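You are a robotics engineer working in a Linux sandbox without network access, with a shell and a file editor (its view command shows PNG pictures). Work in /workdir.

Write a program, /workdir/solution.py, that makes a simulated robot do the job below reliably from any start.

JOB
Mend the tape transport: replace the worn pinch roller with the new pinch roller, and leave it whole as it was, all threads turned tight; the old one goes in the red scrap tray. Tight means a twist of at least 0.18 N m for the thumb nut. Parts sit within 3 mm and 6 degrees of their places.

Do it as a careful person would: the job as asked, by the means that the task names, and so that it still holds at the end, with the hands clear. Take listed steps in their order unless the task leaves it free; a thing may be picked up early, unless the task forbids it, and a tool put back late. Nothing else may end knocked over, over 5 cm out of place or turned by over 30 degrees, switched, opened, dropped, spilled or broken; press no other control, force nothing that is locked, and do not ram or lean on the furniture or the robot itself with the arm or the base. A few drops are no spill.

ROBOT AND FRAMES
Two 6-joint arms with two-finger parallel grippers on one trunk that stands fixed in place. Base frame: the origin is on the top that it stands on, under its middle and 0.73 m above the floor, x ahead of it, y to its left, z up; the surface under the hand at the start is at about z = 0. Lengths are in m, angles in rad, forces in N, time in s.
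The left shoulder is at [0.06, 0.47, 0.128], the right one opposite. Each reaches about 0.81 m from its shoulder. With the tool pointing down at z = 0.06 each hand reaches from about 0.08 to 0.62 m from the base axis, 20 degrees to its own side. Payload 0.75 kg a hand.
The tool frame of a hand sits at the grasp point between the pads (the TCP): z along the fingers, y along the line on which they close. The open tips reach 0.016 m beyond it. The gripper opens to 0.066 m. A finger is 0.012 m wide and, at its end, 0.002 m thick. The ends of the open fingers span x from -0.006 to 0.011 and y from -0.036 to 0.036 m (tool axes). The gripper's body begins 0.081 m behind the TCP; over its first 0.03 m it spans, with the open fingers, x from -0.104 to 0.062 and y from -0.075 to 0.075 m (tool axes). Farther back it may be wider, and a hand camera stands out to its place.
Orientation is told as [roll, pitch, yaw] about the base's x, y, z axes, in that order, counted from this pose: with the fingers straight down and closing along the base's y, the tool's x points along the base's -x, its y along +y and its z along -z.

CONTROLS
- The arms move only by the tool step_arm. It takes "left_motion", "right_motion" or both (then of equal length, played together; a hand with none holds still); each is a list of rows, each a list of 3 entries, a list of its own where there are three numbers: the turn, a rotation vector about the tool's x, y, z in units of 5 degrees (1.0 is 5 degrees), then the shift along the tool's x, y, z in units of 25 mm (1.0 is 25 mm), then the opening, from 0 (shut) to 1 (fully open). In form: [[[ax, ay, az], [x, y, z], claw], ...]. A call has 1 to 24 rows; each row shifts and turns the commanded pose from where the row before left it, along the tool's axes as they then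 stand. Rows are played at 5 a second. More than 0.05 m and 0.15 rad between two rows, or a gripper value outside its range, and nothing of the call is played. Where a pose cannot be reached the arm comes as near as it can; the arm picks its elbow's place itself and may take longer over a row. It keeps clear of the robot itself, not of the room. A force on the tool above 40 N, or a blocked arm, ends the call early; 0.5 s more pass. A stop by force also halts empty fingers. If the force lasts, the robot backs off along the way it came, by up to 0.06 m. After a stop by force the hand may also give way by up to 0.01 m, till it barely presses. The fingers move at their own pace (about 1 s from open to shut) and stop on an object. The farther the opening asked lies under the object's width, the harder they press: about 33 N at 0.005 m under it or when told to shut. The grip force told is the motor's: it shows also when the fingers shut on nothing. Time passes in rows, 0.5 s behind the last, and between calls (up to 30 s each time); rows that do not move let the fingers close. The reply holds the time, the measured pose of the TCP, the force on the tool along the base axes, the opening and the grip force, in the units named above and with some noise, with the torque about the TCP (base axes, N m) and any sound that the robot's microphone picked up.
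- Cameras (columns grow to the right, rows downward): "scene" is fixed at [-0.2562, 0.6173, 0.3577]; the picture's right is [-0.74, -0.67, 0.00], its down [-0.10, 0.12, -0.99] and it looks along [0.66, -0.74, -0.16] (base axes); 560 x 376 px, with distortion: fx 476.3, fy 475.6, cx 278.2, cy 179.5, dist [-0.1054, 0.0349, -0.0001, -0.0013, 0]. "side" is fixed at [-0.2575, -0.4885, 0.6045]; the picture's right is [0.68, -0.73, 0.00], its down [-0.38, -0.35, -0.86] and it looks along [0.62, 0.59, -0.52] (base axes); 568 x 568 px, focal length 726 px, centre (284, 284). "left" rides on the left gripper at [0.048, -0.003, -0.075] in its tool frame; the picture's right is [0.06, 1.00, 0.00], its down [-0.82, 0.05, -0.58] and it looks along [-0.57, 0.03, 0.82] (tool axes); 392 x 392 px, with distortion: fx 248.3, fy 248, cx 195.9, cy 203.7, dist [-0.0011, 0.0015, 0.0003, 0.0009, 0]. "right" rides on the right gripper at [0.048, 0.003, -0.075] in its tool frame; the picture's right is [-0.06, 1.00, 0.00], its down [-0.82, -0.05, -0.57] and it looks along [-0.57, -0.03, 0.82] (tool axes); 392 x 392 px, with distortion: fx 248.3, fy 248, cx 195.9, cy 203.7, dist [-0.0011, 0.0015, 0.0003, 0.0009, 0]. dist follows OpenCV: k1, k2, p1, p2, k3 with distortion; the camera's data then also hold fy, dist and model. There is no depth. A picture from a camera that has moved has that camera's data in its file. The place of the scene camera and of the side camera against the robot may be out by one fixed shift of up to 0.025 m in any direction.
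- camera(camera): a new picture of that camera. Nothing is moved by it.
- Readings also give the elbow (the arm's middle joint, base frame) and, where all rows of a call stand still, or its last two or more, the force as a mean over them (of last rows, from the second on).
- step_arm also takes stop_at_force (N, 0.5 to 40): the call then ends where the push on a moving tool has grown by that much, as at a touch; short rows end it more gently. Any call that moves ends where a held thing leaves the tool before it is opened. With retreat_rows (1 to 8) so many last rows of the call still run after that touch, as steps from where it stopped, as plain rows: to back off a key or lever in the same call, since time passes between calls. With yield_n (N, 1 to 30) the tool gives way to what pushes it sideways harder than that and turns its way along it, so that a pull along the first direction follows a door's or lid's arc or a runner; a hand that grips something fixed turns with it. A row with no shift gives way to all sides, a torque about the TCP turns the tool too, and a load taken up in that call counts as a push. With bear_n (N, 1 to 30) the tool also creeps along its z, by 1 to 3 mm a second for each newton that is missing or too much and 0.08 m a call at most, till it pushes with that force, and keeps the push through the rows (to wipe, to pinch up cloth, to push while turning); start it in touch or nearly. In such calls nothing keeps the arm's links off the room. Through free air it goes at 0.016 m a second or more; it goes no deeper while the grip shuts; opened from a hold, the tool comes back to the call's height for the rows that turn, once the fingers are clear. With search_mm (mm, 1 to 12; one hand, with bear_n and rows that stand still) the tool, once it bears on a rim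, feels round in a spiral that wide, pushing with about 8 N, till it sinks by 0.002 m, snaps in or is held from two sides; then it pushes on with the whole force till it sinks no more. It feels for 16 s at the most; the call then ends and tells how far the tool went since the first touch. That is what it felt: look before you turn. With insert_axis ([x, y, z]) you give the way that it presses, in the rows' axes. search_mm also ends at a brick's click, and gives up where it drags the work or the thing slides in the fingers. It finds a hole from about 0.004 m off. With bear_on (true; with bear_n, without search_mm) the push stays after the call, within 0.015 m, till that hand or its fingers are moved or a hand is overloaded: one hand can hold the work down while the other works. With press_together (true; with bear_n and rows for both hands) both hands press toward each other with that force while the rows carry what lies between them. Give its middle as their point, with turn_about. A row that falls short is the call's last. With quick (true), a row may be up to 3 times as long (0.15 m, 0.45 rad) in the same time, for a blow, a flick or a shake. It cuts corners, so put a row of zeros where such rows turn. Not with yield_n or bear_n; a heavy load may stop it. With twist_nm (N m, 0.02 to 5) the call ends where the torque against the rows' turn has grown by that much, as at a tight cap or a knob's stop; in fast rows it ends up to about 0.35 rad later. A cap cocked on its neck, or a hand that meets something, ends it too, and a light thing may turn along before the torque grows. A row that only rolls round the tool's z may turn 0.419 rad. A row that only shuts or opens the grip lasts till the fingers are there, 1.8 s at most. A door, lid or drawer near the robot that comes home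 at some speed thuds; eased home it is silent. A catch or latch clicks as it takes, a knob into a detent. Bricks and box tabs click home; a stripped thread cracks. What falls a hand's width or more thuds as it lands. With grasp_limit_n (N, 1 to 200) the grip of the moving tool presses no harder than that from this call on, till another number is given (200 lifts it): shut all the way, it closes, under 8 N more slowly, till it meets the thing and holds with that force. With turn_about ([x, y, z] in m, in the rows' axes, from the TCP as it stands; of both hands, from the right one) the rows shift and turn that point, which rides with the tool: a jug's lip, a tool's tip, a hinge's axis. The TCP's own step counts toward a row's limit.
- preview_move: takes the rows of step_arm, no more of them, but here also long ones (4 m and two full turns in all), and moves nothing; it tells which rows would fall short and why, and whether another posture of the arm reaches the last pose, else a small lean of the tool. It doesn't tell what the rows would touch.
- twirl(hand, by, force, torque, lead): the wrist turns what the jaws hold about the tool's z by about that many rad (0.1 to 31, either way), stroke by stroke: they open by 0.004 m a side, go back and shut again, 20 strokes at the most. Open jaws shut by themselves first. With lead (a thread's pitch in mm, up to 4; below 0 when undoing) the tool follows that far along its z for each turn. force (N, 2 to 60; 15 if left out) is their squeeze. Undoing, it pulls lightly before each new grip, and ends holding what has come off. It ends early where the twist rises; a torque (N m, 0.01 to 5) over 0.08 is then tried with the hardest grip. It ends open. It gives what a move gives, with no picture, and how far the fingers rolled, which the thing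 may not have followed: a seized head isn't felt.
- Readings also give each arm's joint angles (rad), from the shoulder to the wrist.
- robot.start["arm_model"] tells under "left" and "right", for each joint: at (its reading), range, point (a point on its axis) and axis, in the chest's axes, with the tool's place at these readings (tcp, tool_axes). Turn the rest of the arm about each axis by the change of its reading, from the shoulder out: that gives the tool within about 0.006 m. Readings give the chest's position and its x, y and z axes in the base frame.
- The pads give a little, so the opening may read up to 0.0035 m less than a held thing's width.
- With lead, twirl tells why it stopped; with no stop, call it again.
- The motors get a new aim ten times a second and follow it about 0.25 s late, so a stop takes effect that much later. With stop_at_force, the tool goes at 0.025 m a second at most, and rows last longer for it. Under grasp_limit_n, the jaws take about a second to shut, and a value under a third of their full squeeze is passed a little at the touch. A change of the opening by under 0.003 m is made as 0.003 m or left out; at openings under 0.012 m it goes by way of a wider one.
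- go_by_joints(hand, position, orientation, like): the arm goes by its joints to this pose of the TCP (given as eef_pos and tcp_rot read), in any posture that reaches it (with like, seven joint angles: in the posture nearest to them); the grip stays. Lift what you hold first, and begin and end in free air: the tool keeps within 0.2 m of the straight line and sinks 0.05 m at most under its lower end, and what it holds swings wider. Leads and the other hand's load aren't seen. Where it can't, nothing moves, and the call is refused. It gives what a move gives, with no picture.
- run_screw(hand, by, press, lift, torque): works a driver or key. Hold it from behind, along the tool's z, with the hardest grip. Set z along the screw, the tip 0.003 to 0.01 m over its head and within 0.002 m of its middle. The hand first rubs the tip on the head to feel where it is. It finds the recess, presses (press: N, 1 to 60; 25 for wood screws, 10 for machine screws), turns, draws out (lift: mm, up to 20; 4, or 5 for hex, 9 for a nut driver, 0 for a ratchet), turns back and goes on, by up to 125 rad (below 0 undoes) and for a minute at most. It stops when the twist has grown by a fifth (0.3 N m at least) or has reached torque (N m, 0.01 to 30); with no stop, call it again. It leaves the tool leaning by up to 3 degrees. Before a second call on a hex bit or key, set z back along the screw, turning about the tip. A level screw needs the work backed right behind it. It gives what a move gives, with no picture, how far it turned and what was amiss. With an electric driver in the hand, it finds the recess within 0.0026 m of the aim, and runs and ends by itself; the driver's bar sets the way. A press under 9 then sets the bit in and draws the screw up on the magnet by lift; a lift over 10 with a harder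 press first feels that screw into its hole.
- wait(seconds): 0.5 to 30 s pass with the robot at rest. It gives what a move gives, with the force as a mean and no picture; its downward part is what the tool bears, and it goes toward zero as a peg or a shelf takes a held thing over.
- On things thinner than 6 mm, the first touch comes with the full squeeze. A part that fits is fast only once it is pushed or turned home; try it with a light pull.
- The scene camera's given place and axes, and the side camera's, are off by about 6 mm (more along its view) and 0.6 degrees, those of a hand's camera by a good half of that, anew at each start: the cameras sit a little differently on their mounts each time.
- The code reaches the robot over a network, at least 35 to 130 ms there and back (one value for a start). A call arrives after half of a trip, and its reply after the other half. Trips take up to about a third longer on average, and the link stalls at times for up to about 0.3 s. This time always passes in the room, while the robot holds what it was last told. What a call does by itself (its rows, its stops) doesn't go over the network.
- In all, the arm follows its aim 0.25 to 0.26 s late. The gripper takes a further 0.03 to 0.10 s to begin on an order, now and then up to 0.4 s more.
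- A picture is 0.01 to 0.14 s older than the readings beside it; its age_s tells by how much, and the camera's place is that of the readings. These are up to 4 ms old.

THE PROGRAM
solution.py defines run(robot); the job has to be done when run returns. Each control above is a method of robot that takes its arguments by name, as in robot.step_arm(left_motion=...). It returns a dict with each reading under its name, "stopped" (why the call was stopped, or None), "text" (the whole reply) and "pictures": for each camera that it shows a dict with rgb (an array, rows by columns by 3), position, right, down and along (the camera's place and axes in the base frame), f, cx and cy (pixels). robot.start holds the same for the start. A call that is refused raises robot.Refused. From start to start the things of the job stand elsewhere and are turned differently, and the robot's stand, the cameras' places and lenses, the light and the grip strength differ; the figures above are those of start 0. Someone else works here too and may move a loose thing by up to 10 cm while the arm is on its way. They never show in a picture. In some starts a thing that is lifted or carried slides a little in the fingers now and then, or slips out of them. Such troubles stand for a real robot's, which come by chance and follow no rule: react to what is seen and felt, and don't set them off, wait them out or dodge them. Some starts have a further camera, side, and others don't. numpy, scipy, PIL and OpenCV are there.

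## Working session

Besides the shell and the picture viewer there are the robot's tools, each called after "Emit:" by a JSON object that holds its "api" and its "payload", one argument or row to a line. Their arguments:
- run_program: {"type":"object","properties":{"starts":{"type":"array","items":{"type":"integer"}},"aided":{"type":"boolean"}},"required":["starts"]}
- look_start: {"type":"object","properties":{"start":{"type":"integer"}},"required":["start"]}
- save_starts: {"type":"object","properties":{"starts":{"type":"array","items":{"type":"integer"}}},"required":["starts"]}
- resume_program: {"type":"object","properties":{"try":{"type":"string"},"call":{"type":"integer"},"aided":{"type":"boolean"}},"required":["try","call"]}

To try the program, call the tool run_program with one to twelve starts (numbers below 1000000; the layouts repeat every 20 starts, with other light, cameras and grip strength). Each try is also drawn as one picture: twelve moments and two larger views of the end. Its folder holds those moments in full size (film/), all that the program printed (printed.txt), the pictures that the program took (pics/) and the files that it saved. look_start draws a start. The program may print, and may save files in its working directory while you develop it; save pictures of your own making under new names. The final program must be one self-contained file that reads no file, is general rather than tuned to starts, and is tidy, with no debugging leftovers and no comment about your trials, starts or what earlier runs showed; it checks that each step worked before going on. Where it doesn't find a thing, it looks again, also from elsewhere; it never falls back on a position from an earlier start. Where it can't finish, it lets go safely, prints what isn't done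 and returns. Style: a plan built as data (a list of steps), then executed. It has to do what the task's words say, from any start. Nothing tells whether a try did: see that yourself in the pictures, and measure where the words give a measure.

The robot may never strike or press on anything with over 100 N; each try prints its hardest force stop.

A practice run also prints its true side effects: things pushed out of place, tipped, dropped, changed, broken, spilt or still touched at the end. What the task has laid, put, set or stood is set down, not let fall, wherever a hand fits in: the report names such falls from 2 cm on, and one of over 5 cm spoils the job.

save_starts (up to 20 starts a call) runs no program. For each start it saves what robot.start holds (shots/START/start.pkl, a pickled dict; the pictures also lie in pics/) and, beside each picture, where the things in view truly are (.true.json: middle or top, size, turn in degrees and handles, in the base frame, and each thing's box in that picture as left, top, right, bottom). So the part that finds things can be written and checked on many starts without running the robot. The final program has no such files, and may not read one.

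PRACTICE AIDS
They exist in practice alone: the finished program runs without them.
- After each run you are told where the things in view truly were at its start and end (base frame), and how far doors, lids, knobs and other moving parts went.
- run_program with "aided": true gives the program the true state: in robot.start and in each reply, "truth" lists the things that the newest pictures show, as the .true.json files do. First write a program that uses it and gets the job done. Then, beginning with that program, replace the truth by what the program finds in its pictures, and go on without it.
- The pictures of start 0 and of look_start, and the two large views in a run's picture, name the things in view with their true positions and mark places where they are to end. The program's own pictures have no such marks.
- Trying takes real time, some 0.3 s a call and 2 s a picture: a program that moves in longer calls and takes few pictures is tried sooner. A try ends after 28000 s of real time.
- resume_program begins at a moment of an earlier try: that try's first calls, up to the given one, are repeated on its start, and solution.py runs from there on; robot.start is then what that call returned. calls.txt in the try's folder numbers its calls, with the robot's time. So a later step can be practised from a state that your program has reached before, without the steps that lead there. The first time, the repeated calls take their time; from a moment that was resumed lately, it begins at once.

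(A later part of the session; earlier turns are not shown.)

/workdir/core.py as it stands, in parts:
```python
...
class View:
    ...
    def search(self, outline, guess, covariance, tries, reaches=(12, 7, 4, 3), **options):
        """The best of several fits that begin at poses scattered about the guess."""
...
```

```bash
cd /workdir; sed -n 381,730p src/e_job.py; cat harness.py
```

```text
        spin = min(AROUND if part.round else [0], key=cost)
        self.travel(arm, aim(part.entries[0] + 0.018))
        self.look_at_deck(arm)
        for entry in part.entries:
            probes = iter(PROBES)
            while self.height_of(part) > entry - 0.003:
                probe = next(probes, None)
                if probe is None or not sits_well(part, 0.0025):
                    raise Trouble(f"the {part.name} does not go on")
                if self.height_of(part) < entry + 0.002:
                    self.move(arm, (aim(entry + 0.007, probe), 0.03))
                self.move(arm, (aim(entry + 0.003, probe), 0.02), touching=True)
                self.steer(arm, lambda: aim(entry + 0.003, probe), 0.0005)
                self.push(arm, (aim(entry - 0.008, probe), 0.012))
        return aim

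    def push(self, arm, leg):
        """A move that may end against the deck, and a look at how far it went."""
        self.move(arm, leg, touching=True)
        self.world.shake_deck(0.0005)
        self.look_at_deck(arm)

    def lower(self, arm, part, aim):
        """Slides a held part down its pins, easing it where it jams."""
        seat, jams = part.seat[2, 3], 0
        while self.height_of(part) > seat + 0.003 and jams < 3:
            before = self.height_of(part)
            self.push(arm, (aim(max(before - 0.016, seat - 0.003)), 0.025))
            if self.height_of(part) > max(before - 0.006, seat + 0.003):
                jams += 1
                self.move(arm, (aim(self.height_of(part) + 0.002), 0.02), touching=True)

    def has_snapped(self):
        return any("snap" in sound for sound in self.sounds)

    def press(self, arm, part):
        """Presses on a part with the shut fingers, harder and harder till it snaps home."""
        local = min((part.seat @ hand(0, 0, part.height + TIP, yaw) @ pose((-0.004, 0, 0)) for yaw in AROUND),
                    key=lambda local: self.effort(arm, self.deck.frame @ local, 0, part))
        self.travel(arm, raised(self.deck.frame @ local, 0.025), 0)
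        self.steer(arm, lambda: raised(self.deck.frame @ local, 0.014), 0.0007, 0.003)
        goal = self.deck.frame @ local
        self.move(arm, (raised(goal, 0.003), 0.012), touching=True)
        for force in range(9, 40, 5):
            joints = arm.reach(raised(goal, arm.frame[2, 3] - goal[2, 3] - 0.002))
            if not arm.play([joints] * 3, touching=True, force=-force) or self.has_snapped():
                break
        self.world.shake_deck(0.001)
        self.move(arm, (raised(arm.frame, 0.04), 0.06), opening=0.04)

    # nuts

    def reach_nut(self, nut):
        """Returns the arm for a nut on its stud, with its fingers round it."""
        arm = self.arm_for(nut.frame)
        if norm((inv(arm.frame) @ nut.frame)[:3, 3] - (0, 0, TIP + nut.tips)) > 0.012:
            self.surround(arm, nut, lead=0)
        return arm

    def wind_back(self, arm, nut, wrist, follow=0.6, lead=0.0):
        """Opens, turns the wrist back and centres the fingers on the nut, which they follow up its stud."""
        height = nut.tips + TIP + follow * PITCH * np.clip(nut.turns_out, 0, THREAD_TURNS)

        def aim(lead):
            x, y, z = (self.deck.frame @ nut.seat)[:3, 3]
            return hand(x, y, z + height, yaw_of(arm.frame)) @ pose((-lead, 0, 0))

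        joints = arm.rolled(arm.wrist, arm.reach(aim(0)))
        if not arm.play([arm.joints, nut.width + 0.01, joints, arm.rolled(wrist, joints)]):
            raise Trouble(f"the {arm.side} arm was hindered: {arm.hindrance}")
        self.world.shake_deck(0.0004)
        self.steer(arm, lambda: aim(lead), 0.0009, 0.002)

    def turn_nut(self, arm, nut, wrist, **options):
        """Grips the nut on its stud and turns the wrist to this angle. Returns whether it got there."""
        before, joints = arm.wrist, arm.joints
        arm.play([nut.width - 0.007, joints, arm.rolled(wrist, joints)], touching=True, **options)
        self.count_turns(arm, nut, before)
        return not arm.hindrance

    def twist_nut(self, arm, nut, angle):
        """Turns the gripped nut a little tighter. Returns the torque beyond what the wrist shows when idle."""
        before = arm.wrist
        arm.twist(angle)
        self.count_turns(arm, nut, before)
        return arm.torque - np.mean(self.idle_torques[arm.side])

    @staticmethod
    def count_turns(arm, nut, wrist_before):
        nut.turns_out += (arm.wrist - wrist_before) / TURN
        if abs(arm.opening - nut.width) > 0.004:
            raise Trouble(f"the fingers lost the {nut.name}")

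    def comes_off(self, arm, nut):
        """Tries the gripped nut with a light pull. If it comes, the hand holds it."""
        nut.put(raised(self.deck.frame @ nut.seat, PITCH * THREAD_TURNS), arm)
        if self.draw(arm, 0.005, 3):
            nut.turns_out = THREAD_TURNS
            return True
        nut.carrier, nut.local = self.deck, nut.seat
        return False

    def run_down(self, arm, nut):
        """Turns the nut down its stud till it binds, feeling its way over the last part."""
        while nut.turns_out > -3:
            self.wind_back(arm, nut, STROKE)
            free = np.clip(TURN * (nut.turns_out - 0.35), 0, 2 * STROKE)
            if not self.turn_nut(arm, nut, STROKE - free, twist_nm=0.25):
                return
            if free > STROKE and arm.torque < 0.3:
                self.idle_torques[arm.side].append(arm.torque)
            for angle in [0.0] + [0.12] * int((arm.wrist + STROKE) / 0.12):
                if self.twist_nut(arm, nut, angle) > BINDS and self.twist_nut(arm, nut, 0.0) > BINDS:
                    return
        raise Trouble(f"the {nut.name} turns without getting tight")

    def firm_up(self, arm, nut):
        """Takes the nut deeper between the pads and twists it step by step. Returns whether it got tight."""
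        self.wind_back(arm, nut, np.clip(arm.wrist, 1 - STROKE, STROKE), lead=0.003)
        self.turn_nut(arm, nut, arm.wrist)
        torques = [0.0] * 6
        for _ in range(18):
            torques.append(self.twist_nut(arm, nut, 0.025 if max(torques[-2:]) < TIGHT else 0.008))
            if np.mean(torques[-3:]) > TIGHT or np.mean(torques[-6:]) > HOLDS:
                return True
        return False

    # steps

    def find_transport(self):
        views = [(arm, None) for arm in self.arms.values()]
        views += [(arm, hand(0.24, share * arm.pivots[0, 1], 0.27))
                  for share in (0.3, 0.6) for arm in self.arms.values()]
        for arm, tool in views:
            if tool is not None:
                self.travel(arm, tool, FULL_OPENING)
            if self.world.find_deck(arm.picture(), arm, with_board=True):
                break
        else:
            raise Trouble("the transport is not to be found")
        for arm in reversed(self.arms_for()):
            toward = np.sign(arm.pivots[0, 1] - self.deck.frame[1, 3])
            for tool in (hand(-0.1, toward * 0.2, 0.23), hand(-0.04, toward * 0.16, 0.19, -toward * 1.3)):
                self.travel(arm, self.deck.frame @ tool, FULL_OPENING)
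                self.look(arm)
            if not arm.acquainted:
                raise Trouble(f"the {arm.side} camera does not see the transport")

    def find_loose(self, name):
        self.seek(self.parts.get(name, self.tray))

    def unscrew(self, name):
        nut = self.parts[name]
        if nut.carrier is not self.deck:
            return
        arm, nut.untouched = self.reach_nut(nut), False
        for _ in range(12):
            last = nut.turns_out + 2 * STROKE / TURN > THREAD_TURNS + 0.3
            self.wind_back(arm, nut, -STROKE, follow=1.0 if last else 0.6)
            self.turn_nut(arm, nut, STROKE)
            if last and self.comes_off(arm, nut):
                return self.lift(arm, nut, True)
        raise Trouble(f"the {name} does not come off")

    def lay_aside(self, name):
        part = self.parts[name]
        if part.carrier is not self.board or self.world.floor_under(part, part.frame[:3, 3]) > BOARD_TOP + 0.002:
            self.park(self.fetch(part), part)

    def pull_off(self, name, cap_name):
        """The smooth cap gives the pads too little hold, so it rides off on the rubber roller under it."""
        roller, cap = self.parts[name], self.parts[cap_name]
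        if roller.carrier is self.deck:
            arm = self.arm_for(roller.frame)
            self.surround(arm, roller, lead=0.004)
            self.close_on(arm, roller)
            if cap.carrier is self.deck:
                cap.carrier, cap.local, cap.untouched = roller, level(0, 0, roller.height), False
            if not self.draw(arm, 0.010, 30):
                roller.carrier, roller.local = self.deck, roller.seat
                raise Trouble(f"the {cap_name} does not come loose")
            self.lift(arm, roller, True)
        if self.holder_of(roller):
            self.park(roller.carrier, roller, self.arm_for(self.tray.frame))
        if cap.carrier is roller:
            cap.put(cap.frame, self.board)
            self.spot(cap)
        self.lay_aside(cap_name)
        self.lay_aside(name)
        self.sounds.clear()

    def is_seated(self, part):
        return part.carrier is self.deck and part.local[2, 3] < part.seat[2, 3] + 0.003

    def put_on(self, name):
        part = self.parts[name]
        if self.is_seated(part):
            return
        arm = self.bring(part, self.deck.frame @ part.seat)
        self.lower(arm, part, self.enter(arm, part))
        self.let_go(arm, part, self.deck)
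        if not self.inspect(arm, part, 0.003):
            raise Trouble(f"the {name} is not in its place")

    def push_home(self, name):
        self.put_on(name)
        part = self.parts[name]
        arm = self.arm_for(part.frame)
        for _ in range(3):
            if not self.has_snapped():
                self.press(arm, part)
        if not self.inspect(arm, part, 0.003 if self.has_snapped() else 0.0005):
            raise Trouble(f"the {name} is not home")

    def is_in_tray(self, part):
        place = carry(inv(self.tray.frame) @ part.frame, part.centre)
        return part.carrier is self.board and np.abs(place).max() < 0.026

    def scrap(self, name):
        part = self.parts[name]
        if self.is_in_tray(part):
            return
        arm = self.bring(part, self.tray.frame)
        view = next(self.look_around(arm, self.tray.frame[:3, 3]))
        if not (self.world.refit(view, self.tray) or self.world.find(view, self.tray, self.tray.frame[:3, 3], 0.2)):
            self.park(arm, part)
            self.seek(self.tray)
            raise Trouble("the scrap tray was not where it had been")
        if arm.stretch(self.tray.frame) > FULL_STRETCH + 0.01:
            raise Trouble("the scrap tray is out of reach")
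        self.set_down(arm, part, lambda: self.tray.frame @ level(0, 0, TRAY_FLOOR), self.tray)
        if not self.is_in_tray(part):
            raise Trouble(f"the {name} is not in the tray")

    def start_nut(self, name):
        """Sets the nut on its stud and turns it till the thread has taken it."""
        nut = self.parts[name]
        if nut.carrier is not self.deck:
            self.enter(self.bring(nut, self.deck.frame @ nut.seat), nut)
            nut.carrier, nut.local, nut.turns_out = self.deck, nut.seat, THREAD_TURNS
        arm = self.reach_nut(nut)
        for _ in range(3):
            if nut.turns_out > THREAD_TURNS - 1.5:
                self.wind_back(arm, nut, STROKE, follow=0.5)
                self.turn_nut(arm, nut, -STROKE, force=-6)
        if self.comes_off(arm, nut):
            raise Trouble(f"the thread did not take the {name}")

    def tighten(self, name):
        nut = self.parts[name]
        if nut.carrier is not self.deck:
            self.start_nut(name)
        arm = self.reach_nut(nut)
        for _ in range(4):
            self.run_down(arm, nut)
            if self.firm_up(arm, nut):
                self.let_go(arm, nut, self.deck)
                if not self.inspect(arm, nut, 0.002):
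                    raise Trouble(f"the {name} is stuck above its seat")
                return
        raise Trouble(f"the {name} does not get tight")

    def clear_hands(self):
        for arm in self.arms.values():
            self.rest(arm)

    # running

    def recover(self, names):
        """Frees the hands from where a step broke off, keeping what they hold, and looks how things stand."""
        for arm in self.arms.values():
            if arm.side in self.resting:
                continue
            if not self.world.held_by(arm):
                arm.play([arm.joints, min(FULL_OPENING, arm.opening + 0.012)], touching=True)
            self.move(arm, (raised(arm.frame, max(0.01, 0.18 - arm.frame[2, 3])), 0.05))
            self.world.shake_deck(0.002)
            if self.look(arm).puzzling:
                views = self.look_around(arm, self.deck.frame[:3, 3])
                if not any(not view.puzzling or self.world.find_deck(view, arm, with_board=False) for view in views):
                    raise Trouble("the transport is not to be found")
        for part in [self.parts[name] for name in names if name in self.parts]:
            if part.carrier is self.deck and not part.untouched:
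                self.inspect(self.arm_for(part.frame), part, 0.002)
            if part.astray:
                self.spot(part)

    def attempt(self, step, *names):
        """Does one step, trying again from another side after trouble. Returns whether it got done."""
        for again, yaw in enumerate(FAVOURED_YAWS):
            self.favoured_yaw = yaw
            try:
                if again:
                    self.recover(names)
                step(self, *names)
                return True
            except (Trouble, np.linalg.LinAlgError) as trouble:
                print(f"{' '.join((step.__name__, *names))}: {trouble}")
        return False

    def give_up(self):
        for arm in self.arms.values():
            part = self.world.held_by(arm)
            if part:
                self.park(arm, part)
        self.clear_hands()


PLAN = [
    (Job.find_transport,),
    (Job.find_loose, "scrap tray"),
    (Job.find_loose, "new roller"),
    (Job.unscrew, "left nut"),
    (Job.lay_aside, "left nut"),
    (Job.unscrew, "right nut"),
    (Job.lay_aside, "right nut"),
    (Job.lay_aside, "cover"),
    (Job.lay_aside, "left spacer"),
    (Job.lay_aside, "right spacer"),
    (Job.lay_aside, "shield"),
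    (Job.pull_off, "worn roller", "cap"),
    (Job.put_on, "new roller"),
    (Job.put_on, "cap"),
    (Job.push_home, "cap"),
    (Job.scrap, "worn roller"),
    (Job.put_on, "shield"),
    (Job.put_on, "right spacer"),
    (Job.put_on, "left spacer"),
    (Job.put_on, "cover"),
    (Job.start_nut, "right nut"),
    (Job.tighten, "right nut"),
    (Job.start_nut, "left nut"),
    (Job.tighten, "left nut"),
    (Job.clear_hands,),
]


def run(robot):
    job = Job(robot)
    for number, step in enumerate(PLAN):
        if not job.attempt(*step):
            job.attempt(Job.give_up)
            print("Not done:", "; ".join(" ".join((action.__name__, *names)) for action, *names in PLAN[number:]))
            return
    print("The new pinch roller is in, the transport is whole and the worn roller lies in the scrap tray.")
"""development wrapper round job.py: logs calls, fits and truth; pickles the state at each step"""
import sys,os,pickle,shutil,time,traceback,copy,glob
sys.path.insert(0,'/workdir')
import numpy as np, job
from job import *
np.set_printoptions(precision=1,suppress=True,linewidth=220)
TRUE={'cover':'head cover','shield':'head shield','cap':'roller cap','worn roller':'worn pinch roller','new roller':'new pinch roller','left nut':'thumb nut','right nut':'thumb nut','left spacer':'cover spacer','right spacer':'cover spacer','scrap tray':'red scrap tray','tape transport':'tape transport'}
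class Log:
    def __init__(s,robot,first=0,out='log.txt'):
        s.robot=robot;s.start=robot.start;s.Refused=robot.Refused;s.out=open(out,'w');s.f=open('log.pkl','wb') if out=='log.txt' else None
        s.n=first;s.t=robot.start.get('t',0);s.T=robot.start.get('truth',[]);s.dump('start',{},robot.start);s.depth=0;s.last=robot.start
    def dump(s,*e):
        if s.f: pickle.dump(e,s.f);s.f.flush()
    def __getattr__(s,n):
        if n.startswith('__'): raise AttributeError(n)
        def f(**k):
            r=getattr(s.robot,n)(**k);s.n+=1;s.t=r.get('t',s.t);s.T=r.get('truth',s.T);s.dump(n,k,r)
            if n!='camera': s.last=r
            odd=[l for l in r.get('text','').split('\n') if 'heard' in l or 'stopped' in l or 'short' in l]
            if odd: s.say('!!',*odd)
            return r
        return f
    def say(s,*a): print('c%d t%.0f %s'%(s.n,s.t,' '*s.depth),*a,file=s.out,flush=True)
    def truth(s,body):
        c=[t for t in s.T if t['name']==TRUE.get(body.name) and 'centre' in t]
        if not c: return '-'
        t=min(c,key=lambda t:norm(np.array(t['centre'])-body.frame[:3,3]))
        return '(%d %d foot %d yaw %d tilt %d)'%(*np.round(np.array(t['centre'][:2])*1e3),round(t['foot_top_z'][0]*1e3),t['yaw'],t['tilt'])
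L=None;J=None;VIEWS=[]
def short(x):
    if isinstance(x,(Body,)): return x.name
    if isinstance(x,Arm): return x.side[0].upper()
    if isinstance(x,(float,np.floating)): return '%.4g'%x
    if isinstance(x,(str,int,bool,np.bool_)) or x is None: return str(x)
    return '.'
def trace(cls,name,after=None,enter=True):
    old=getattr(cls,name)
    def f(self,*a,**k):
        if enter: L.say(name,*map(short,a))
        L.depth+=1
        try: r=old(self,*a,**k)
        except Trouble as e:
            if not getattr(e,'told',0): L.say('TROUBLE',e);e.told=1
            raise
        finally: L.depth-=1
        if after: after(self,r,*a,**k)
        return r
    f.__name__=name;setattr(cls,name,f)
def mm(f): return f[:3,3]*1e3
def install():
    for n in 'surround close_on take set_down let_go park bring fetch enter press spot seek recover lift inspect comes_off run_down firm_up write_off look_closely'.split():
        if hasattr(Job,n): trace(Job,n)
    def scene(self,fit,view,arm,tries,*a): self._fit=fit;self._tries=tries
    trace(World,'fit_scene',scene,False)
    def look(self,view,arm):
        f=self._fit;del self._fit;rel=inv(self.board.frame)@self.deck.frame
        L.say('look',arm.side[0],'sup %.2f b%d d%d/%d'%(f.support,f.hits[f.owners==1].sum(),f.hits[f.owners==2].sum(),(f.owners==2).sum()),'WIDE'*(self._tries>1),'PUZZLING'*bool(view.puzzling),'tool',mm(inv(self.deck.frame)@arm.frame),'w%.2f'%arm.wrist,'deck',mm(rel)[:2],'%.1f'%np.degrees(yaw_of(rel)),L.truth(self.deck))
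    trace(World,'look',look,False)
    def loc(self,fit,body,*a,**k): L.fit=fit
    trace(View,'locate',loc,False)
    def held(self,r,view,arm,part):
        L.say('held',part.name,r,'sup %.2f/%d'%(L.fit.support,len(L.fit.hits)),'local',mm(part.local),'tilt %.1f'%np.degrees(np.arccos(np.clip(-part.local[2,2],-1,1))),'at',mm(inv(self.deck.frame)@part.frame),'%.1f'%np.degrees(tilt_of(inv(self.deck.frame)@part.frame)),'open %.1f'%(arm.opening*1e3),L.truth(part))
    trace(World,'refit_held',held,False)
    def acc(self,r,view,thing,fits,*a):
        L.say('accept',thing.name,r,[(round(float(f.support),2),int(f.hits.sum())) for f in sorted(fits,key=lambda f:-f.merit)[:3]],mm(thing.frame),'up %.2f'%thing.frame[2,2],getattr(thing.carrier,'name','-')[:5],L.truth(thing))
    trace(World,'accept',acc,False)
    trace(World,'gap_to_seat',lambda self,r,view,part:L.say('gap',part.name,r if r is None else round(r*1e3,1),'sup %.2f/%d'%(L.fit.support,len(L.fit.hits)),L.truth(part)),False)
    trace(Job,'turn_nut',lambda self,r,arm,nut,*a,**k:L.say('turned',r,'out %.3f'%nut.turns_out,'w %.3f'%arm.wrist,'tz',arm.torque,'open %.1f'%(arm.opening*1e3)),False)
    trace(Job,'twist_nut',lambda self,r,arm,nut,a:L.say('twist %.3f'%a,'out %.3f'%nut.turns_out,'w %.3f'%arm.wrist,'strain Nm %.2f'%(arm.strain[5]*10.4),'tz',arm.torque,'net %.2f'%r,'open %.1f'%(arm.opening*1e3)),False)
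    def played(arm,r,track,touching=False,**k):
        if touching: L.say('touch',r,'tool',mm(inv(J.deck.frame)@arm.frame),'F',*L.last[arm.side+'_contact_force'],'open %.1f'%(arm.opening*1e3),*['%s=%s'%e for e in k.items()])
    trace(Arm,'play',played,False)
def save(i):
    for a in J.arms.values(): a.robot=None
    pickle.dump((L.n,J),open('state_%02d.pkl'%i,'wb'))
    for a in J.arms.values(): a.robot=L
def main(robot,state=None,first=0,last=99,experiment=None,call=0):
    global L,J
    shutil.copy(job.__file__,'job_used.py');L=Log(robot,call);install()
    try:
        if state is None: J=Job(L)
        else:
            L.n,J=pickle.load(open('/workdir/runs/%s/state_%02d.pkl'%(state,first),'rb'))
            for a in J.arms.values(): a.robot=L
        if experiment: experiment(J,L)
        for i,step in list(enumerate(PLAN))[first:last]:
            save(i);L.say('=== STEP',i,step[0].__name__,*step[1:])
            if not J.attempt(*step): print('FAILED at',i);J.attempt(Job.give_up);return
        save(last if last<99 else len(PLAN));print('DONE')
    except Exception:
        L.say(traceback.format_exc());print(traceback.format_exc()[-400:])
```

```bash
cd /workdir; cat lg.sh; ls runs | tr '\n' ' '; echo; ls runs/014_start9; grep -n "=== STEP" runs/014_start9/log.txt | head -30
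```

```text
# lg.sh RUN from to : compact log between calls
awk -v a=$2 -v b=$3 '{n=substr($1,2)+0; if(n>=a&&n<=b)print}' runs/$1/log.txt | grep -v "^c[0-9]* t[0-9]* *\(bring\|fetch\|take\|lift\|let_go\)" | sed 's/ deck \[.*//; s/  */ /g; s/; the commanded.*//; s/ (the readings.*//; s/ (left hand)//; s/ True//; s/^\(c[0-9]*\) t[0-9]*/\1/' | cut -c1-170
002_start0 003_start0 003_start1 004_start0 004_start1 005_start0 005_start2 005_start5 005_start8 006_start0 006_start2 006_start3 006_start5 006_start6 006_start8 007_start0 008_start0 009_start0 010_start0 011_start0 012_start0 013_start0 013_start11 013_start13 013_start16 013_start18 013_start2 013_start3 013_start5 013_start7 013_start8 014_start10 014_start11 014_start12 014_start13 014_start14 014_start15 014_start16 014_start19 014_start4 014_start5 014_start7 014_start9 
calls.txt
film.png
job_used.py
log.txt
printed.txt
solution.py
state_00.pkl
state_01.pkl
state_02.pkl
state_03.pkl
state_04.pkl
state_05.pkl
state_06.pkl
state_07.pkl
state_08.pkl
state_09.pkl
state_10.pkl
state_11.pkl
state_12.pkl
state_13.pkl
state_14.pkl
state_15.pkl
state_16.pkl
state_17.pkl
state_18.pkl
state_19.pkl
state_20.pkl
state_21.pkl
state_22.pkl
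state_23.pkl
state_24.pkl
state_25.pkl
1:c0 t0  === STEP 0 find_transport
6:c11 t23  === STEP 1 find_loose scrap tray
10:c14 t29  === STEP 2 find_loose new roller
14:c16 t33  === STEP 3 unscrew left nut
49:c72 t131  === STEP 4 lay_aside left nut
60:c80 t144  === STEP 5 unscrew right nut
96:c142 t251  === STEP 6 lay_aside right nut
107:c149 t266  === STEP 7 lay_aside cover
130:c171 t297  === STEP 8 lay_aside left spacer
154:c189 t323  === STEP 9 lay_aside right spacer
177:c213 t358  === STEP 10 lay_aside shield
202:c236 t389  === STEP 11 pull_off worn roller cap
231:c264 t425  === STEP 12 put_on new roller
453:c485 t699  === STEP 13 put_on cap
540:c571 t802  === STEP 14 push_home cap
557:c586 t834  === STEP 15 scrap worn roller
586:c611 t870  === STEP 16 put_on shield
646:c668 t932  === STEP 17 put_on right spacer
683:c697 t970  === STEP 18 put_on left spacer
723:c726 t1006  === STEP 19 put_on cover
757:c753 t1040  === STEP 20 start_nut right nut
793:c789 t1095  === STEP 21 tighten right nut
842:c849 t1178  === STEP 22 start_nut left nut
923:c921 t1272  === STEP 23 tighten left nut
978:c980 t1355  === STEP 24 clear_hands
```

```bash
cd /workdir; awk '/=== STEP 12/,/=== STEP 13/' runs/014_start9/log.txt | grep -v " look " | cut -c1-190 | head -120
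```

```text
c264 t425  === STEP 12 put_on new roller
c264 t425  bring new roller .
c264 t425   fetch new roller .
c264 t425    spot new roller .
c264 t425     look_closely R new roller
c268 t435     accept new roller True [(0.91, 86)] [ 246.5 -148.6   10. ] up 1.00 board (244 -146 foot 9 yaw 69 tilt 0)
c268 t435    take R new roller
c268 t435     surround R new roller
c270 t436      accept new roller True [(0.86, 81)] [ 246.9 -148.6   11.1] up 1.00 board (244 -146 foot 9 yaw 69 tilt 0)
c273 t439     close_on R new roller
c274 t441      touch True tool [ -87.3 -238.8   30.7] F -3.8 -5.9 3.7 open 32.5
c274 t441     lift R new roller False
c276 t443      held new roller True sup 0.91/67 local [ 2.9 -0.2 18.6] tilt 0.2 at [ -89.8 -238.6   37.1] 0.3 open 32.5 (245 -146 foot 33 yaw 70 tilt 1)
c276 t443   park R new roller L R
c276 t443    set_down R new roller .
c278 t446     held new roller True sup 0.93/67 local [ 2.9 -0.3 18.6] tilt 0.2 at [-127.1 -161.1   24. ] 0.4 open 32.5 (208 -68 foot 18 yaw 69 tilt 1)
c279 t448     touch True tool [-124.6 -161.5   33.1] F 0.5 2.2 19.6 open 32.5
c279 t448     let_go R new roller board
c280 t449      touch True tool [-124.8 -162.    32. ] F 0.7 3.6 6.7 open 45.6
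c282 t451     accept new roller True [(0.85, 80)] [211.2 -70.3  10.4] up 1.00 board (207 -69 foot 9 yaw 69 tilt 0)
c282 t451   fetch new roller .
c282 t451    spot new roller .
c282 t451     look_closely L new roller
c286 t463     accept new roller True [(0.86, 81)] [211.  -69.6   9.8] up 1.00 board (207 -69 foot 9 yaw 69 tilt 0)
c286 t463    take L new roller
c286 t463     surround L new roller
c288 t464      accept new roller True [(0.83, 78)] [211.1 -69.7   9.2] up 1.00 board (207 -69 foot 9 yaw 69 tilt 0)
c293 t469     close_on L new roller
c294 t470      touch True tool [-126.  -158.    27.6] F 0.3 -0.6 6.6 open 32.5
c294 t470     lift L new roller False
c296 t472      held new roller True sup 0.76/66 local [ 2.2  0.1 18.6] tilt 1.6 at [-129.6 -155.3   31.1] 1.7 open 32.5 (206 -65 foot 31 yaw 68 tilt 0)
c296 t472  enter L new roller
c299 t480   held new roller True sup 0.95/66 local [ 2.3  0.2 18.3] tilt 1.6 at [-13.9 -29.3  90.5] 0.8 open 32.5 (321 60 foot 90 yaw 68 tilt 2)
c300 t482   touch True tool [-11.1 -28.   92.2] F 2.1 -1.0 4.4 open 32.5
c301 t482   held new roller True sup 0.98/66 local [ 2.4  0.2 18.2] tilt 1.6 at [-14. -28.  74.] 0.3 open 32.5 (321 62 foot 74 yaw 68 tilt 1)
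c302 t485   touch True tool [-11.3 -27.9  80.9] F 0.9 -0.1 4.9 open 32.5
c303 t485   held new roller True sup 0.94/66 local [ 2.4  0.2 18. ] tilt 1.6 at [-14.2 -27.8  63. ] 0.2 open 32.5 (321 62 foot 62 yaw 68 tilt 1)
c305 t487   touch True tool [-11.5 -29.4  86. ] F 4.9 -6.4 4.1 open 32.5
c306 t487   held new roller True sup 0.97/66 local [ 2.4  0.2 18.2] tilt 1.6 at [-14.3 -29.3  67.7] 0.2 open 32.5 (321 60 foot 67 yaw 68 tilt 1)
c312 t493   touch True tool [-11.8 -26.7  82.9] F 3.4 -7.0 18.9 open 32.5
c313 t493   held new roller True sup 0.94/66 local [ 2.4  0.2 18.1] tilt 1.6 at [-14.8 -26.7  64.7] 0.3 open 32.5 (320 63 foot 64 yaw 68 tilt 1)
c315 t496   touch True tool [-10.  -30.   88.7] F 2.5 -3.4 6.1 open 32.5
c316 t496   held new roller True sup 0.97/67 local [ 2.4  0.2 18.2] tilt 1.6 at [-13.3 -29.9  70.9] 0.6 open 32.5 (322 60 foot 70 yaw 68 tilt 1)
c319 t500   touch True tool [-10.2 -29.3  82.8] F 2.7 -2.5 16.8 open 32.5
c320 t500   held new roller True sup 0.96/67 local [ 2.4  0.2 18.1] tilt 1.7 at [-12.7 -29.2  65. ] 0.7 open 32.5 (322 60 foot 64 yaw 68 tilt 1)
c322 t503   touch True tool [ -9.1 -28.9  88.1] F 4.6 -6.9 11.9 open 32.5
c323 t503   held new roller True sup 0.97/67 local [ 2.4  0.2 18.1] tilt 1.7 at [-11.9 -28.9  70. ] 0.4 open 32.5 (323 60 foot 70 yaw 69 tilt 1)
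c329 t509   touch True tool [ -9.3 -28.7  82.5] F 2.1 -3.8 16.6 open 32.5
c330 t509   held new roller True sup 0.99/67 local [ 2.5  0.1 18. ] tilt 1.7 at [-12.2 -29.   64.8] 0.6 open 32.5 (323 61 foot 64 yaw 68 tilt 1)
c332 t512   touch True tool [-11.4 -28.4  87.1] F 1.8 -3.8 5.1 open 32.5
c333 t512   held new roller True sup 0.96/67 local [ 2.4  0.1 18.1] tilt 1.6 at [-14.4 -28.3  69.3] 0.5 open 32.5 (320 61 foot 69 yaw 69 tilt 1)
c335 t515   touch True tool [-11.7 -28.1  82.6] F 0.0 1.2 16.0 open 32.5
c336 t515   held new roller True sup 0.96/67 local [ 2.5  0.1 18. ] tilt 1.7 at [-14.5 -28.   64.7] 0.6 open 32.5 (320 61 foot 64 yaw 68 tilt 1)
c338 t518   touch True tool [-10.9 -29.5  85.7] F -2.6 3.8 1.9 open 32.5
c339 t518   held new roller True sup 0.97/67 local [ 2.4  0.1 18.1] tilt 1.7 at [-13.7 -29.4  67.7] 0.1 open 32.5 (321 60 foot 67 yaw 69 tilt 1)
c340 t520   touch True tool [-10.3 -29.7  82.5] F 3.5 -5.7 19.5 open 32.5
c341 t520   held new roller True sup 0.99/67 local [ 2.5  0.1 18. ] tilt 1.8 at [-13.1 -29.6  64.7] 0.3 open 32.5 (322 60 foot 64 yaw 69 tilt 1)
c343 t523   touch True tool [ -9.  -28.2  88.1] F 11.2 -18.0 0.5 open 32.5
c344 t523   held new roller True sup 0.96/67 local [ 2.4  0.1 18.1] tilt 1.8 at [-11.6 -28.3  70.2] 0.4 open 32.5 (323 61 foot 70 yaw 69 tilt 1)
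c347 t527   touch True tool [ -9.5 -27.3  82.4] F 4.0 -6.0 19.7 open 32.5
c348 t527   held new roller True sup 0.99/67 local [ 2.5  0.1 18. ] tilt 1.8 at [-12.4 -27.6  64.6] 0.2 open 32.5 (323 62 foot 64 yaw 69 tilt 1)
c350 t529   touch True tool [-11.7 -29.8  87.4] F 11.0 -16.7 0.6 open 32.5
c351 t529   held new roller True sup 0.96/67 local [ 2.4  0.1 18.1] tilt 1.7 at [-14.4 -29.4  69.1] 0.3 open 32.5 (320 60 foot 69 yaw 69 tilt 1)
c353 t532   touch True tool [-11.8 -29.   82.2] F 2.5 -2.2 20.2 open 32.5
c354 t532   held new roller True sup 0.97/67 local [ 2.4  0.1 18.1] tilt 1.7 at [-14.9 -29.   64.5] 0.1 open 32.5 (320 61 foot 64 yaw 69 tilt 1)
c356 t535   touch True tool [ -7.8 -29.1  88.9] F 5.5 -10.8 16.8 open 32.5
c357 t535   held new roller True sup 0.97/67 local [ 2.5  0.1 18. ] tilt 1.7 at [-10.8 -29.4  70.9] 0.6 open 32.5 (324 60 foot 71 yaw 69 tilt 1)
c363 t541   touch True tool [ -8.8 -27.6  81. ] F 3.3 -4.2 25.2 open 32.2
c364 t541   held new roller True sup 0.92/66 local [ 3.1  0.2 17.5] tilt 5.8 at [-12.3 -28.   63.8] 6.9 open 32.2 (324 62 foot 61 yaw 71 tilt 8)
c366 t544   touch True tool [-13.5 -26.8  82.8] F 16.8 -23.4 -5.6 open 32.2
c367 t544   held new roller True sup 0.91/66 local [ 3.   0.1 17.8] tilt 5.9 at [-14.5 -26.3  65.1] 0.3 open 32.2 (320 63 foot 65 yaw 71 tilt 1)
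c373 t550   touch True tool [-15.2 -25.6  82.2] F 11.9 -14.1 9.5 open 32.2
c374 t550   held new roller True sup 0.86/66 local [ 3.1  0.1 17.7] tilt 5.8 at [-14.9 -26.   64.3] 0.8 open 32.2 (318 64 foot 64 yaw 71 tilt 1)
c376 t554   touch True tool [-11.5 -32.3  89.9] F -8.3 15.1 -0.9 open 32.2
c377 t554   held new roller True sup 0.83/66 local [ 3.1  0.1 17.7] tilt 6.0 at [-11.6 -33.   72.1] 0.4 open 32.2 (321 57 foot 72 yaw 70 tilt 1)
c383 t558   held new roller True sup 0.92/66 local [ 3.1  0.1 17.9] tilt 6.0 at [-12.9 -30.1  69.8] 0.8 open 32.2 (319 60 foot 70 yaw 70 tilt 1)
c389 t564   touch True tool [-11.5 -30.4  87.8] F -5.6 10.0 26.4 open 32.2
c390 t564   held new roller True sup 0.89/66 local [ 3.   0.2 17.9] tilt 6.0 at [-12.6 -29.7  69.5] 0.4 open 32.2 (319 60 foot 70 yaw 70 tilt 1)
c391 t566   touch True tool [-11.8 -29.9  87.4] F 7.2 -13.4 2.5 open 32.2
c392 t566   held new roller True sup 0.91/66 local [ 3.   0.2 17.9] tilt 6.0 at [-12.6 -29.8  69.4] 0.8 open 32.2 (319 60 foot 70 yaw 71 tilt 1)
c398 t570   held new roller True sup 0.86/66 local [ 3.1  0.1 17.8] tilt 6.0 at [-13.9 -25.8  68.9] 0.3 open 32.2 (319 64 foot 69 yaw 70 tilt 1)
c400 t573   touch True tool [-12.5 -26.6  81.9] F 2.7 -6.0 20.1 open 32.2
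c401 t573   held new roller True sup 0.86/66 local [ 3.   0.1 17.9] tilt 6.0 at [-13.4 -26.2  64. ] 0.4 open 32.2 (319 64 foot 64 yaw 70 tilt 1)
c403 t576   touch True tool [-13.5 -28.6  86.5] F 13.1 -15.7 -0.2 open 32.2
c404 t576   held new roller True sup 0.89/66 local [ 3.   0.1 17.9] tilt 6.1 at [-14.9 -28.5  68.6] 0.2 open 32.2 (317 61 foot 69 yaw 71 tilt 0)
c410 t582   touch True tool [-13.6 -29.2  87.2] F 5.9 -0.4 20.4 open 32.2
c411 t582   held new roller True sup 0.86/66 local [ 3.2  0.1 17.7] tilt 6.0 at [-14.7 -29.2  69.4] 1.2 open 32.2 (318 61 foot 70 yaw 70 tilt 1)
c411 t582   TROUBLE the new roller does not go on
c411 t582  recover .
c413 t586   held new roller True sup 0.89/66 local [ 2.9  0.1 18. ] tilt 6.1 at [-22.4 -33.9 164. ] 0.8 open 32.2 (310 56 foot 164 yaw 69 tilt 1)
c413 t586  bring new roller .
c413 t586   fetch new roller .
c413 t586   park L new roller
c413 t586    set_down L new roller .
c416 t592     held new roller True sup 0.89/66 local [ 2.9  0.2 18.1] tilt 5.8 at [-124.6 -164.9   22.5] 5.9 open 32.2 (206 -73 foot 21 yaw 131 tilt 7)
c417 t594     touch True tool [-118.3 -160.4   27.6] F 5.2 -16.8 11.5 open 32.2
c417 t594     let_go L new roller board
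c418 t596      touch True tool [-118.5 -160.    27.5] F -1.6 4.9 1.8 open 45.3
c420 t598     accept new roller True [(0.97, 91)] [214.5 -71.4   8.7] up 1.00 board (211 -71 foot 9 yaw 132 tilt 0)
c420 t598   fetch new roller .
c420 t598    spot new roller .
c420 t598     look_closely L new roller
c422 t602     accept new roller False [(0.2, 19)] [214.5 -71.4   8.7] up 1.00 board (223 -78 foot 9 yaw 132 tilt 0)
c422 t602     accept new roller False [(0.27, 25)] [214.5 -71.4   8.7] up 1.00 board (223 -78 foot 9 yaw 132 tilt 0)
c422 t602     accept new roller True [(0.93, 87), (0.53, 31), (0.52, 51)] [226.  -78.3   9. ] up 1.00 board (223 -78 foot 9 yaw 132 tilt 0)
c422 t602    take L new roller
c422 t602     surround L new roller
c424 t608      accept new roller False [(0.24, 19)] [226.  -78.4   9. ] up 1.00 board (233 -84 foot 9 yaw 132 tilt 0)
c424 t608      accept new roller False [(0.24, 19)] [226.  -78.4   9. ] up 1.00 board (233 -84 foot 9 yaw 132 tilt 0)
c424 t608      TROUBLE the new roller is not where it was
c424 t608  recover .
c425 t610   touch True tool [-102.6 -164.2   48.1] F -1.8 6.1 1.8 open 57.0
c427 t614  bring new roller .
c427 t614   fetch new roller .
c427 t614    spot new roller .
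c427 t614     look_closely L new roller
c430 t621     accept new roller False [(0.26, 25)] [226.  -78.4   9. ] up 1.00 board (233 -84 foot 9 yaw 132 tilt 0)
c430 t621     accept new roller False [(0.26, 25)] [226.  -78.4   9. ] up 1.00 board (233 -84 foot 9 yaw 132 tilt 0)
c430 t621     accept new roller True [(0.94, 90), (0.73, 58), (0.67, 36)] [236.8 -83.8   8.9] up 1.00 board (233 -84 foot 9 yaw 132 tilt 0)
c430 t621    take R new roller
```

```bash
cd /workdir; cat > an_enter2.py <<'EOF'
import re,sys,glob
import numpy as np
run=sys.argv[1];want=sys.argv[2]
SE={'new roller':(-14,-28),'cap':(-14,-28),'left nut':(0,82),'right nut':(0,-82),'left spacer':(0,82),'right spacer':(0,-82),'cover':(0,0),'shield':(0,0)}
for d in sorted(glob.glob('runs/%s_start*'%run),key=lambda d:int(d.split('start')[1])):
    cur=None;out=[]
    for l in open(d+'/log.txt'):
        m=re.search(r' enter (\w) (.*)',l)
        if m:
            cur=m.group(2).strip()
            if want in cur: out.append('\n   %s %s:'%(m.group(1),cur))
            continue
        if re.search('let_go|TROUBLE|=== STEP|turned',l):
            if cur and want in cur and 'TROUBLE' in l: out.append('TROUBLE')
            cur=None
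        if cur and want in cur:
            m=re.search(r'held .* at \[(.*?)\] (\S+) open.*foot (\d+)',l)
            if m:
                x,y,z=map(float,m.group(1).split());s=SE[cur]
                out.append('(%.1f %.1f %.1f|%s)'%(x-s[0],y-s[1],z,m.group(3)))
    print(d.split('_')[1],' '.join(out)[:int(sys.argv[3]) if len(sys.argv)>3 else 420])
EOF
python3 an_enter2.py 014 roller 330; python3 an_enter2.py 014 cap 260
```

```text
start4 
   L new roller: (0.4 0.7 87.1|86) (0.6 0.5 74.1|73) (0.7 -1.2 64.9|64) (0.2 0.2 66.2|66) (0.2 1.2 57.5|57) (-0.6 0.7 48.7|48)
start5 
   L new roller: (0.0 1.4 86.8|86) (-1.3 -0.8 72.4|72) (-0.7 1.1 64.9|64) (-0.5 0.6 66.1|66) (0.1 0.6 55.2|55) (0.4 0.7 48.3|48)
start7 
   L new roller: (-0.2 0.9 81.0|80) (0.7 0.5 74.6|74) (0.2 -1.1 64.8|64) (-1.2 -1.9 70.7|70) (-1.6 0.7 64.6|64) (-0.1 0.7 69.5|69) (-1.0 1.6 64.7|64) (2.0 -0.2 69.8|70) (1.8 -0.4 64.6|64) (-0.3 0.1 67.1|67) (-0.9 -1.1 64.7|64) (-1.3 -0.9 65.9|65) (-0.4 0.3 55.0|55) (-0.2 0.1 48.2|48)
start9 
   L new roller: (0.1 -1.3 90.5|90) (0.0 0.0 74.0|74) (-0.2 0.2 63.0|62) (-0.3 -1.3 67.7|67) (-0.8 1.3 64.7|64) (0.7 -1.9 70.9|70) (1.3 -1.2 65.0|64) (2.1 -0.9 70.0|70) (1.8 -1.0 64.8|64) (-0.4 -0.3 69.3|69) (-0.5 0.0 64.7|64) (0.3 -1.4 67.7|67) (0.9 -1.6 64.7|64) (2.4 -0.3 70.2|70) (1.6 0.4 64.6|64) (-0.4 -1.4 69.1|69) (-0.9 -
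start10 
   L new roller: (-0.1 -0.6 87.4|87) (-0.3 0.6 74.2|74) (-0.2 0.7 62.7|62) (0.6 -0.8 70.2|70) (0.7 -1.4 64.6|64) (0.9 -0.5 68.4|68) (1.3 -1.3 64.6|64) (2.2 -1.2 70.3|70) (0.4 -0.1 56.2|55) (0.4 0.0 48.4|48)
start11 
   L new roller: (-1.5 0.7 86.9|87) (-0.7 -1.5 73.1|73) (0.5 -1.7 64.4|64) (-1.2 -1.4 67.6|68) (-0.7 0.1 56.1|56) (-0.2 -0.1 48.2|48)
start12 
   L new roller: (0.0 1.6 89.7|89) (0.3 0.9 73.2|73) (0.2 0.9 64.4|64) (1.6 0.7 68.9|69) (-0.5 1.3 64.3|64) (0.3 0.1 67.8|68) (0.3 0.0 57.5|57) (0.8 -0.7 48.0|48)
start13 
   L new roller: (0.4 -0.6 86.4|85) (-0.2 0.3 74.5|74) (0.7 0.2 62.4|62) (-1.2 -0.3 66.0|65) (-0.2 0.2 52.8|52) (0.5 -0.7 48.3|48)
start14 
   L new roller: (-0.2 0.8 87.3|87) (0.6 -0.4 73.6|72) (0.1 -1.4 64.9|64) (0.2 -0.2 67.9|67) (0.4 -0.1 55.8|55) (0.5 -0.1 48.4|48)
start15 
   L new roller: (0.3 1.2 85.4|85) (0.4 -0.4 72.9|73) (-1.5 0.6 64.9|65) (0.4 -0.6 68.2|68) (-0.5 -0.8 64.8|65) (-0.5 0.3 65.4|65) (0.2 0.6 54.8|54) (-0.2 0.1 48.2|48)
start16 
   L new roller: (0.3 -1.2 86.9|87) (-0.1 -0.5 74.3|74) (0.8 -1.3 64.8|64) (-0.1 0.4 66.2|66) (0.6 -1.0 64.9|64) (1.2 -1.1 70.0|70) (1.2 -1.3 64.8|64) (2.7 -1.8 71.3|71) (0.6 -1.5 64.8|64) (-1.4 0.9 65.2|65) (-1.3 -0.1 64.8|64) (-0.2 -1.6 67.5|67) (0.9 -1.7 64.8|64) (-0.7 1.2 65.9|65) (1.5 -0.3 64.6|64) (-1.1 -2.3 71.2|71) (-0.
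start19 
   L new roller: (-1.6 1.1 88.0|88) (-0.1 -0.4 74.8|75) (0.0 0.4 62.5|62) (0.1 0.2 68.7|69) (0.1 0.1 57.8|58) (-0.1 0.1 48.1|48)
start4 
   L cap: (0.0 0.5 89.0|89) (-2.5 -1.3 73.9|73) (-0.3 -0.1 66.7|66)
start5 
   L cap: (-1.4 0.1 85.8|87) (-1.1 0.3 74.9|76) (-1.3 0.7 70.2|71) (-0.8 -0.4 74.8|75) (0.1 0.1 65.8|65)
start7 
   L cap: (-1.1 -0.2 89.0|89) (-0.1 0.2 74.1|73) (-0.6 0.1 67.4|66)
start9 
   L cap: (-0.5 -0.6 89.8|90) (-2.6 -2.5 74.4|76) (0.1 0.1 73.8|75) (1.4 -3.1 69.3|71) (-0.6 -1.2 75.4|77) (-0.4 -1.3 69.2|70) (2.2 -0.4 74.4|76) (1.6 -2.8 72.9|69) TROUBLE 
   L cap: (0.8 -1.4 90.0|91) (-1.3 -0.9 73.6|74) (0.3 -0.2 65.9|66)
start10 
   L cap: (-0.6 -0.3 88.8|89) (-0.9 -0.7 75.7|73) (-0.5 -0.6 68.1|66) (1.3 -0.9 74.2|72) (2.0 -2.3 72.7|69) TROUBLE 
   L cap: (1.4 -0.3 87.3|88) (0.2 -1.5 74.5|74) (0.3 -0.1 66.0|66)
start11 
   L cap: (-0.3 0.4 88.6|89) (-0.9 0.4 74.2|74) (-0.1 0.2 67.2|66)
start12 
   L cap: (1.7 1.1 89.4|91) (-3.5 -1.1 72.0|74) (-0.1 0.9 74.8|76) (-1.0 1.1 69.7|70) (0.5 -1.5 76.1|77) (-0.5 -0.3 67.8|66)
start13 
   L cap: (0.8 1.0 85.7|87) (-2.8 2.6 75.3|73) (-0.7 0.0 72.2|69) (-0.4 -0.4 68.2|66) (0.9 -0.4 73.7|71) (-0.4 -0.5 68.2|66) (1.9 0.3 73.6|71) (2.0 0.1 71.6|63) TROUBLE 
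   L cap: (-0.2 1.0 85.7|86) (0.3 0.1 74.6|74) (-0.1 -1.0 67.9|65)
start14 
   L cap: (0.5 0.2 86.8|87) (-2.0 -0.1 73.8|74) (-0.6 2.3 71.2|71) (0.8 0.3 73.9|73) (-0.6 -2.1 72.6|71) (0.0 0.3 73.5|71) (-0.1 -0.2 67.5|65)
start15 
   L cap: (-1.6 0.2 87.6|87) (-0.2 -0.5 73.8|73) (2.5 -3.1 71.5|70) (-0.2 -0.2 71.0|69) (-0.2 0.1 67.1|65)
start16 
start19 
   L cap: (-2.0 0.1 89.2|91) (-0.2 0.0 73.8|75) (-0.7 0.5 67.6|66)
```

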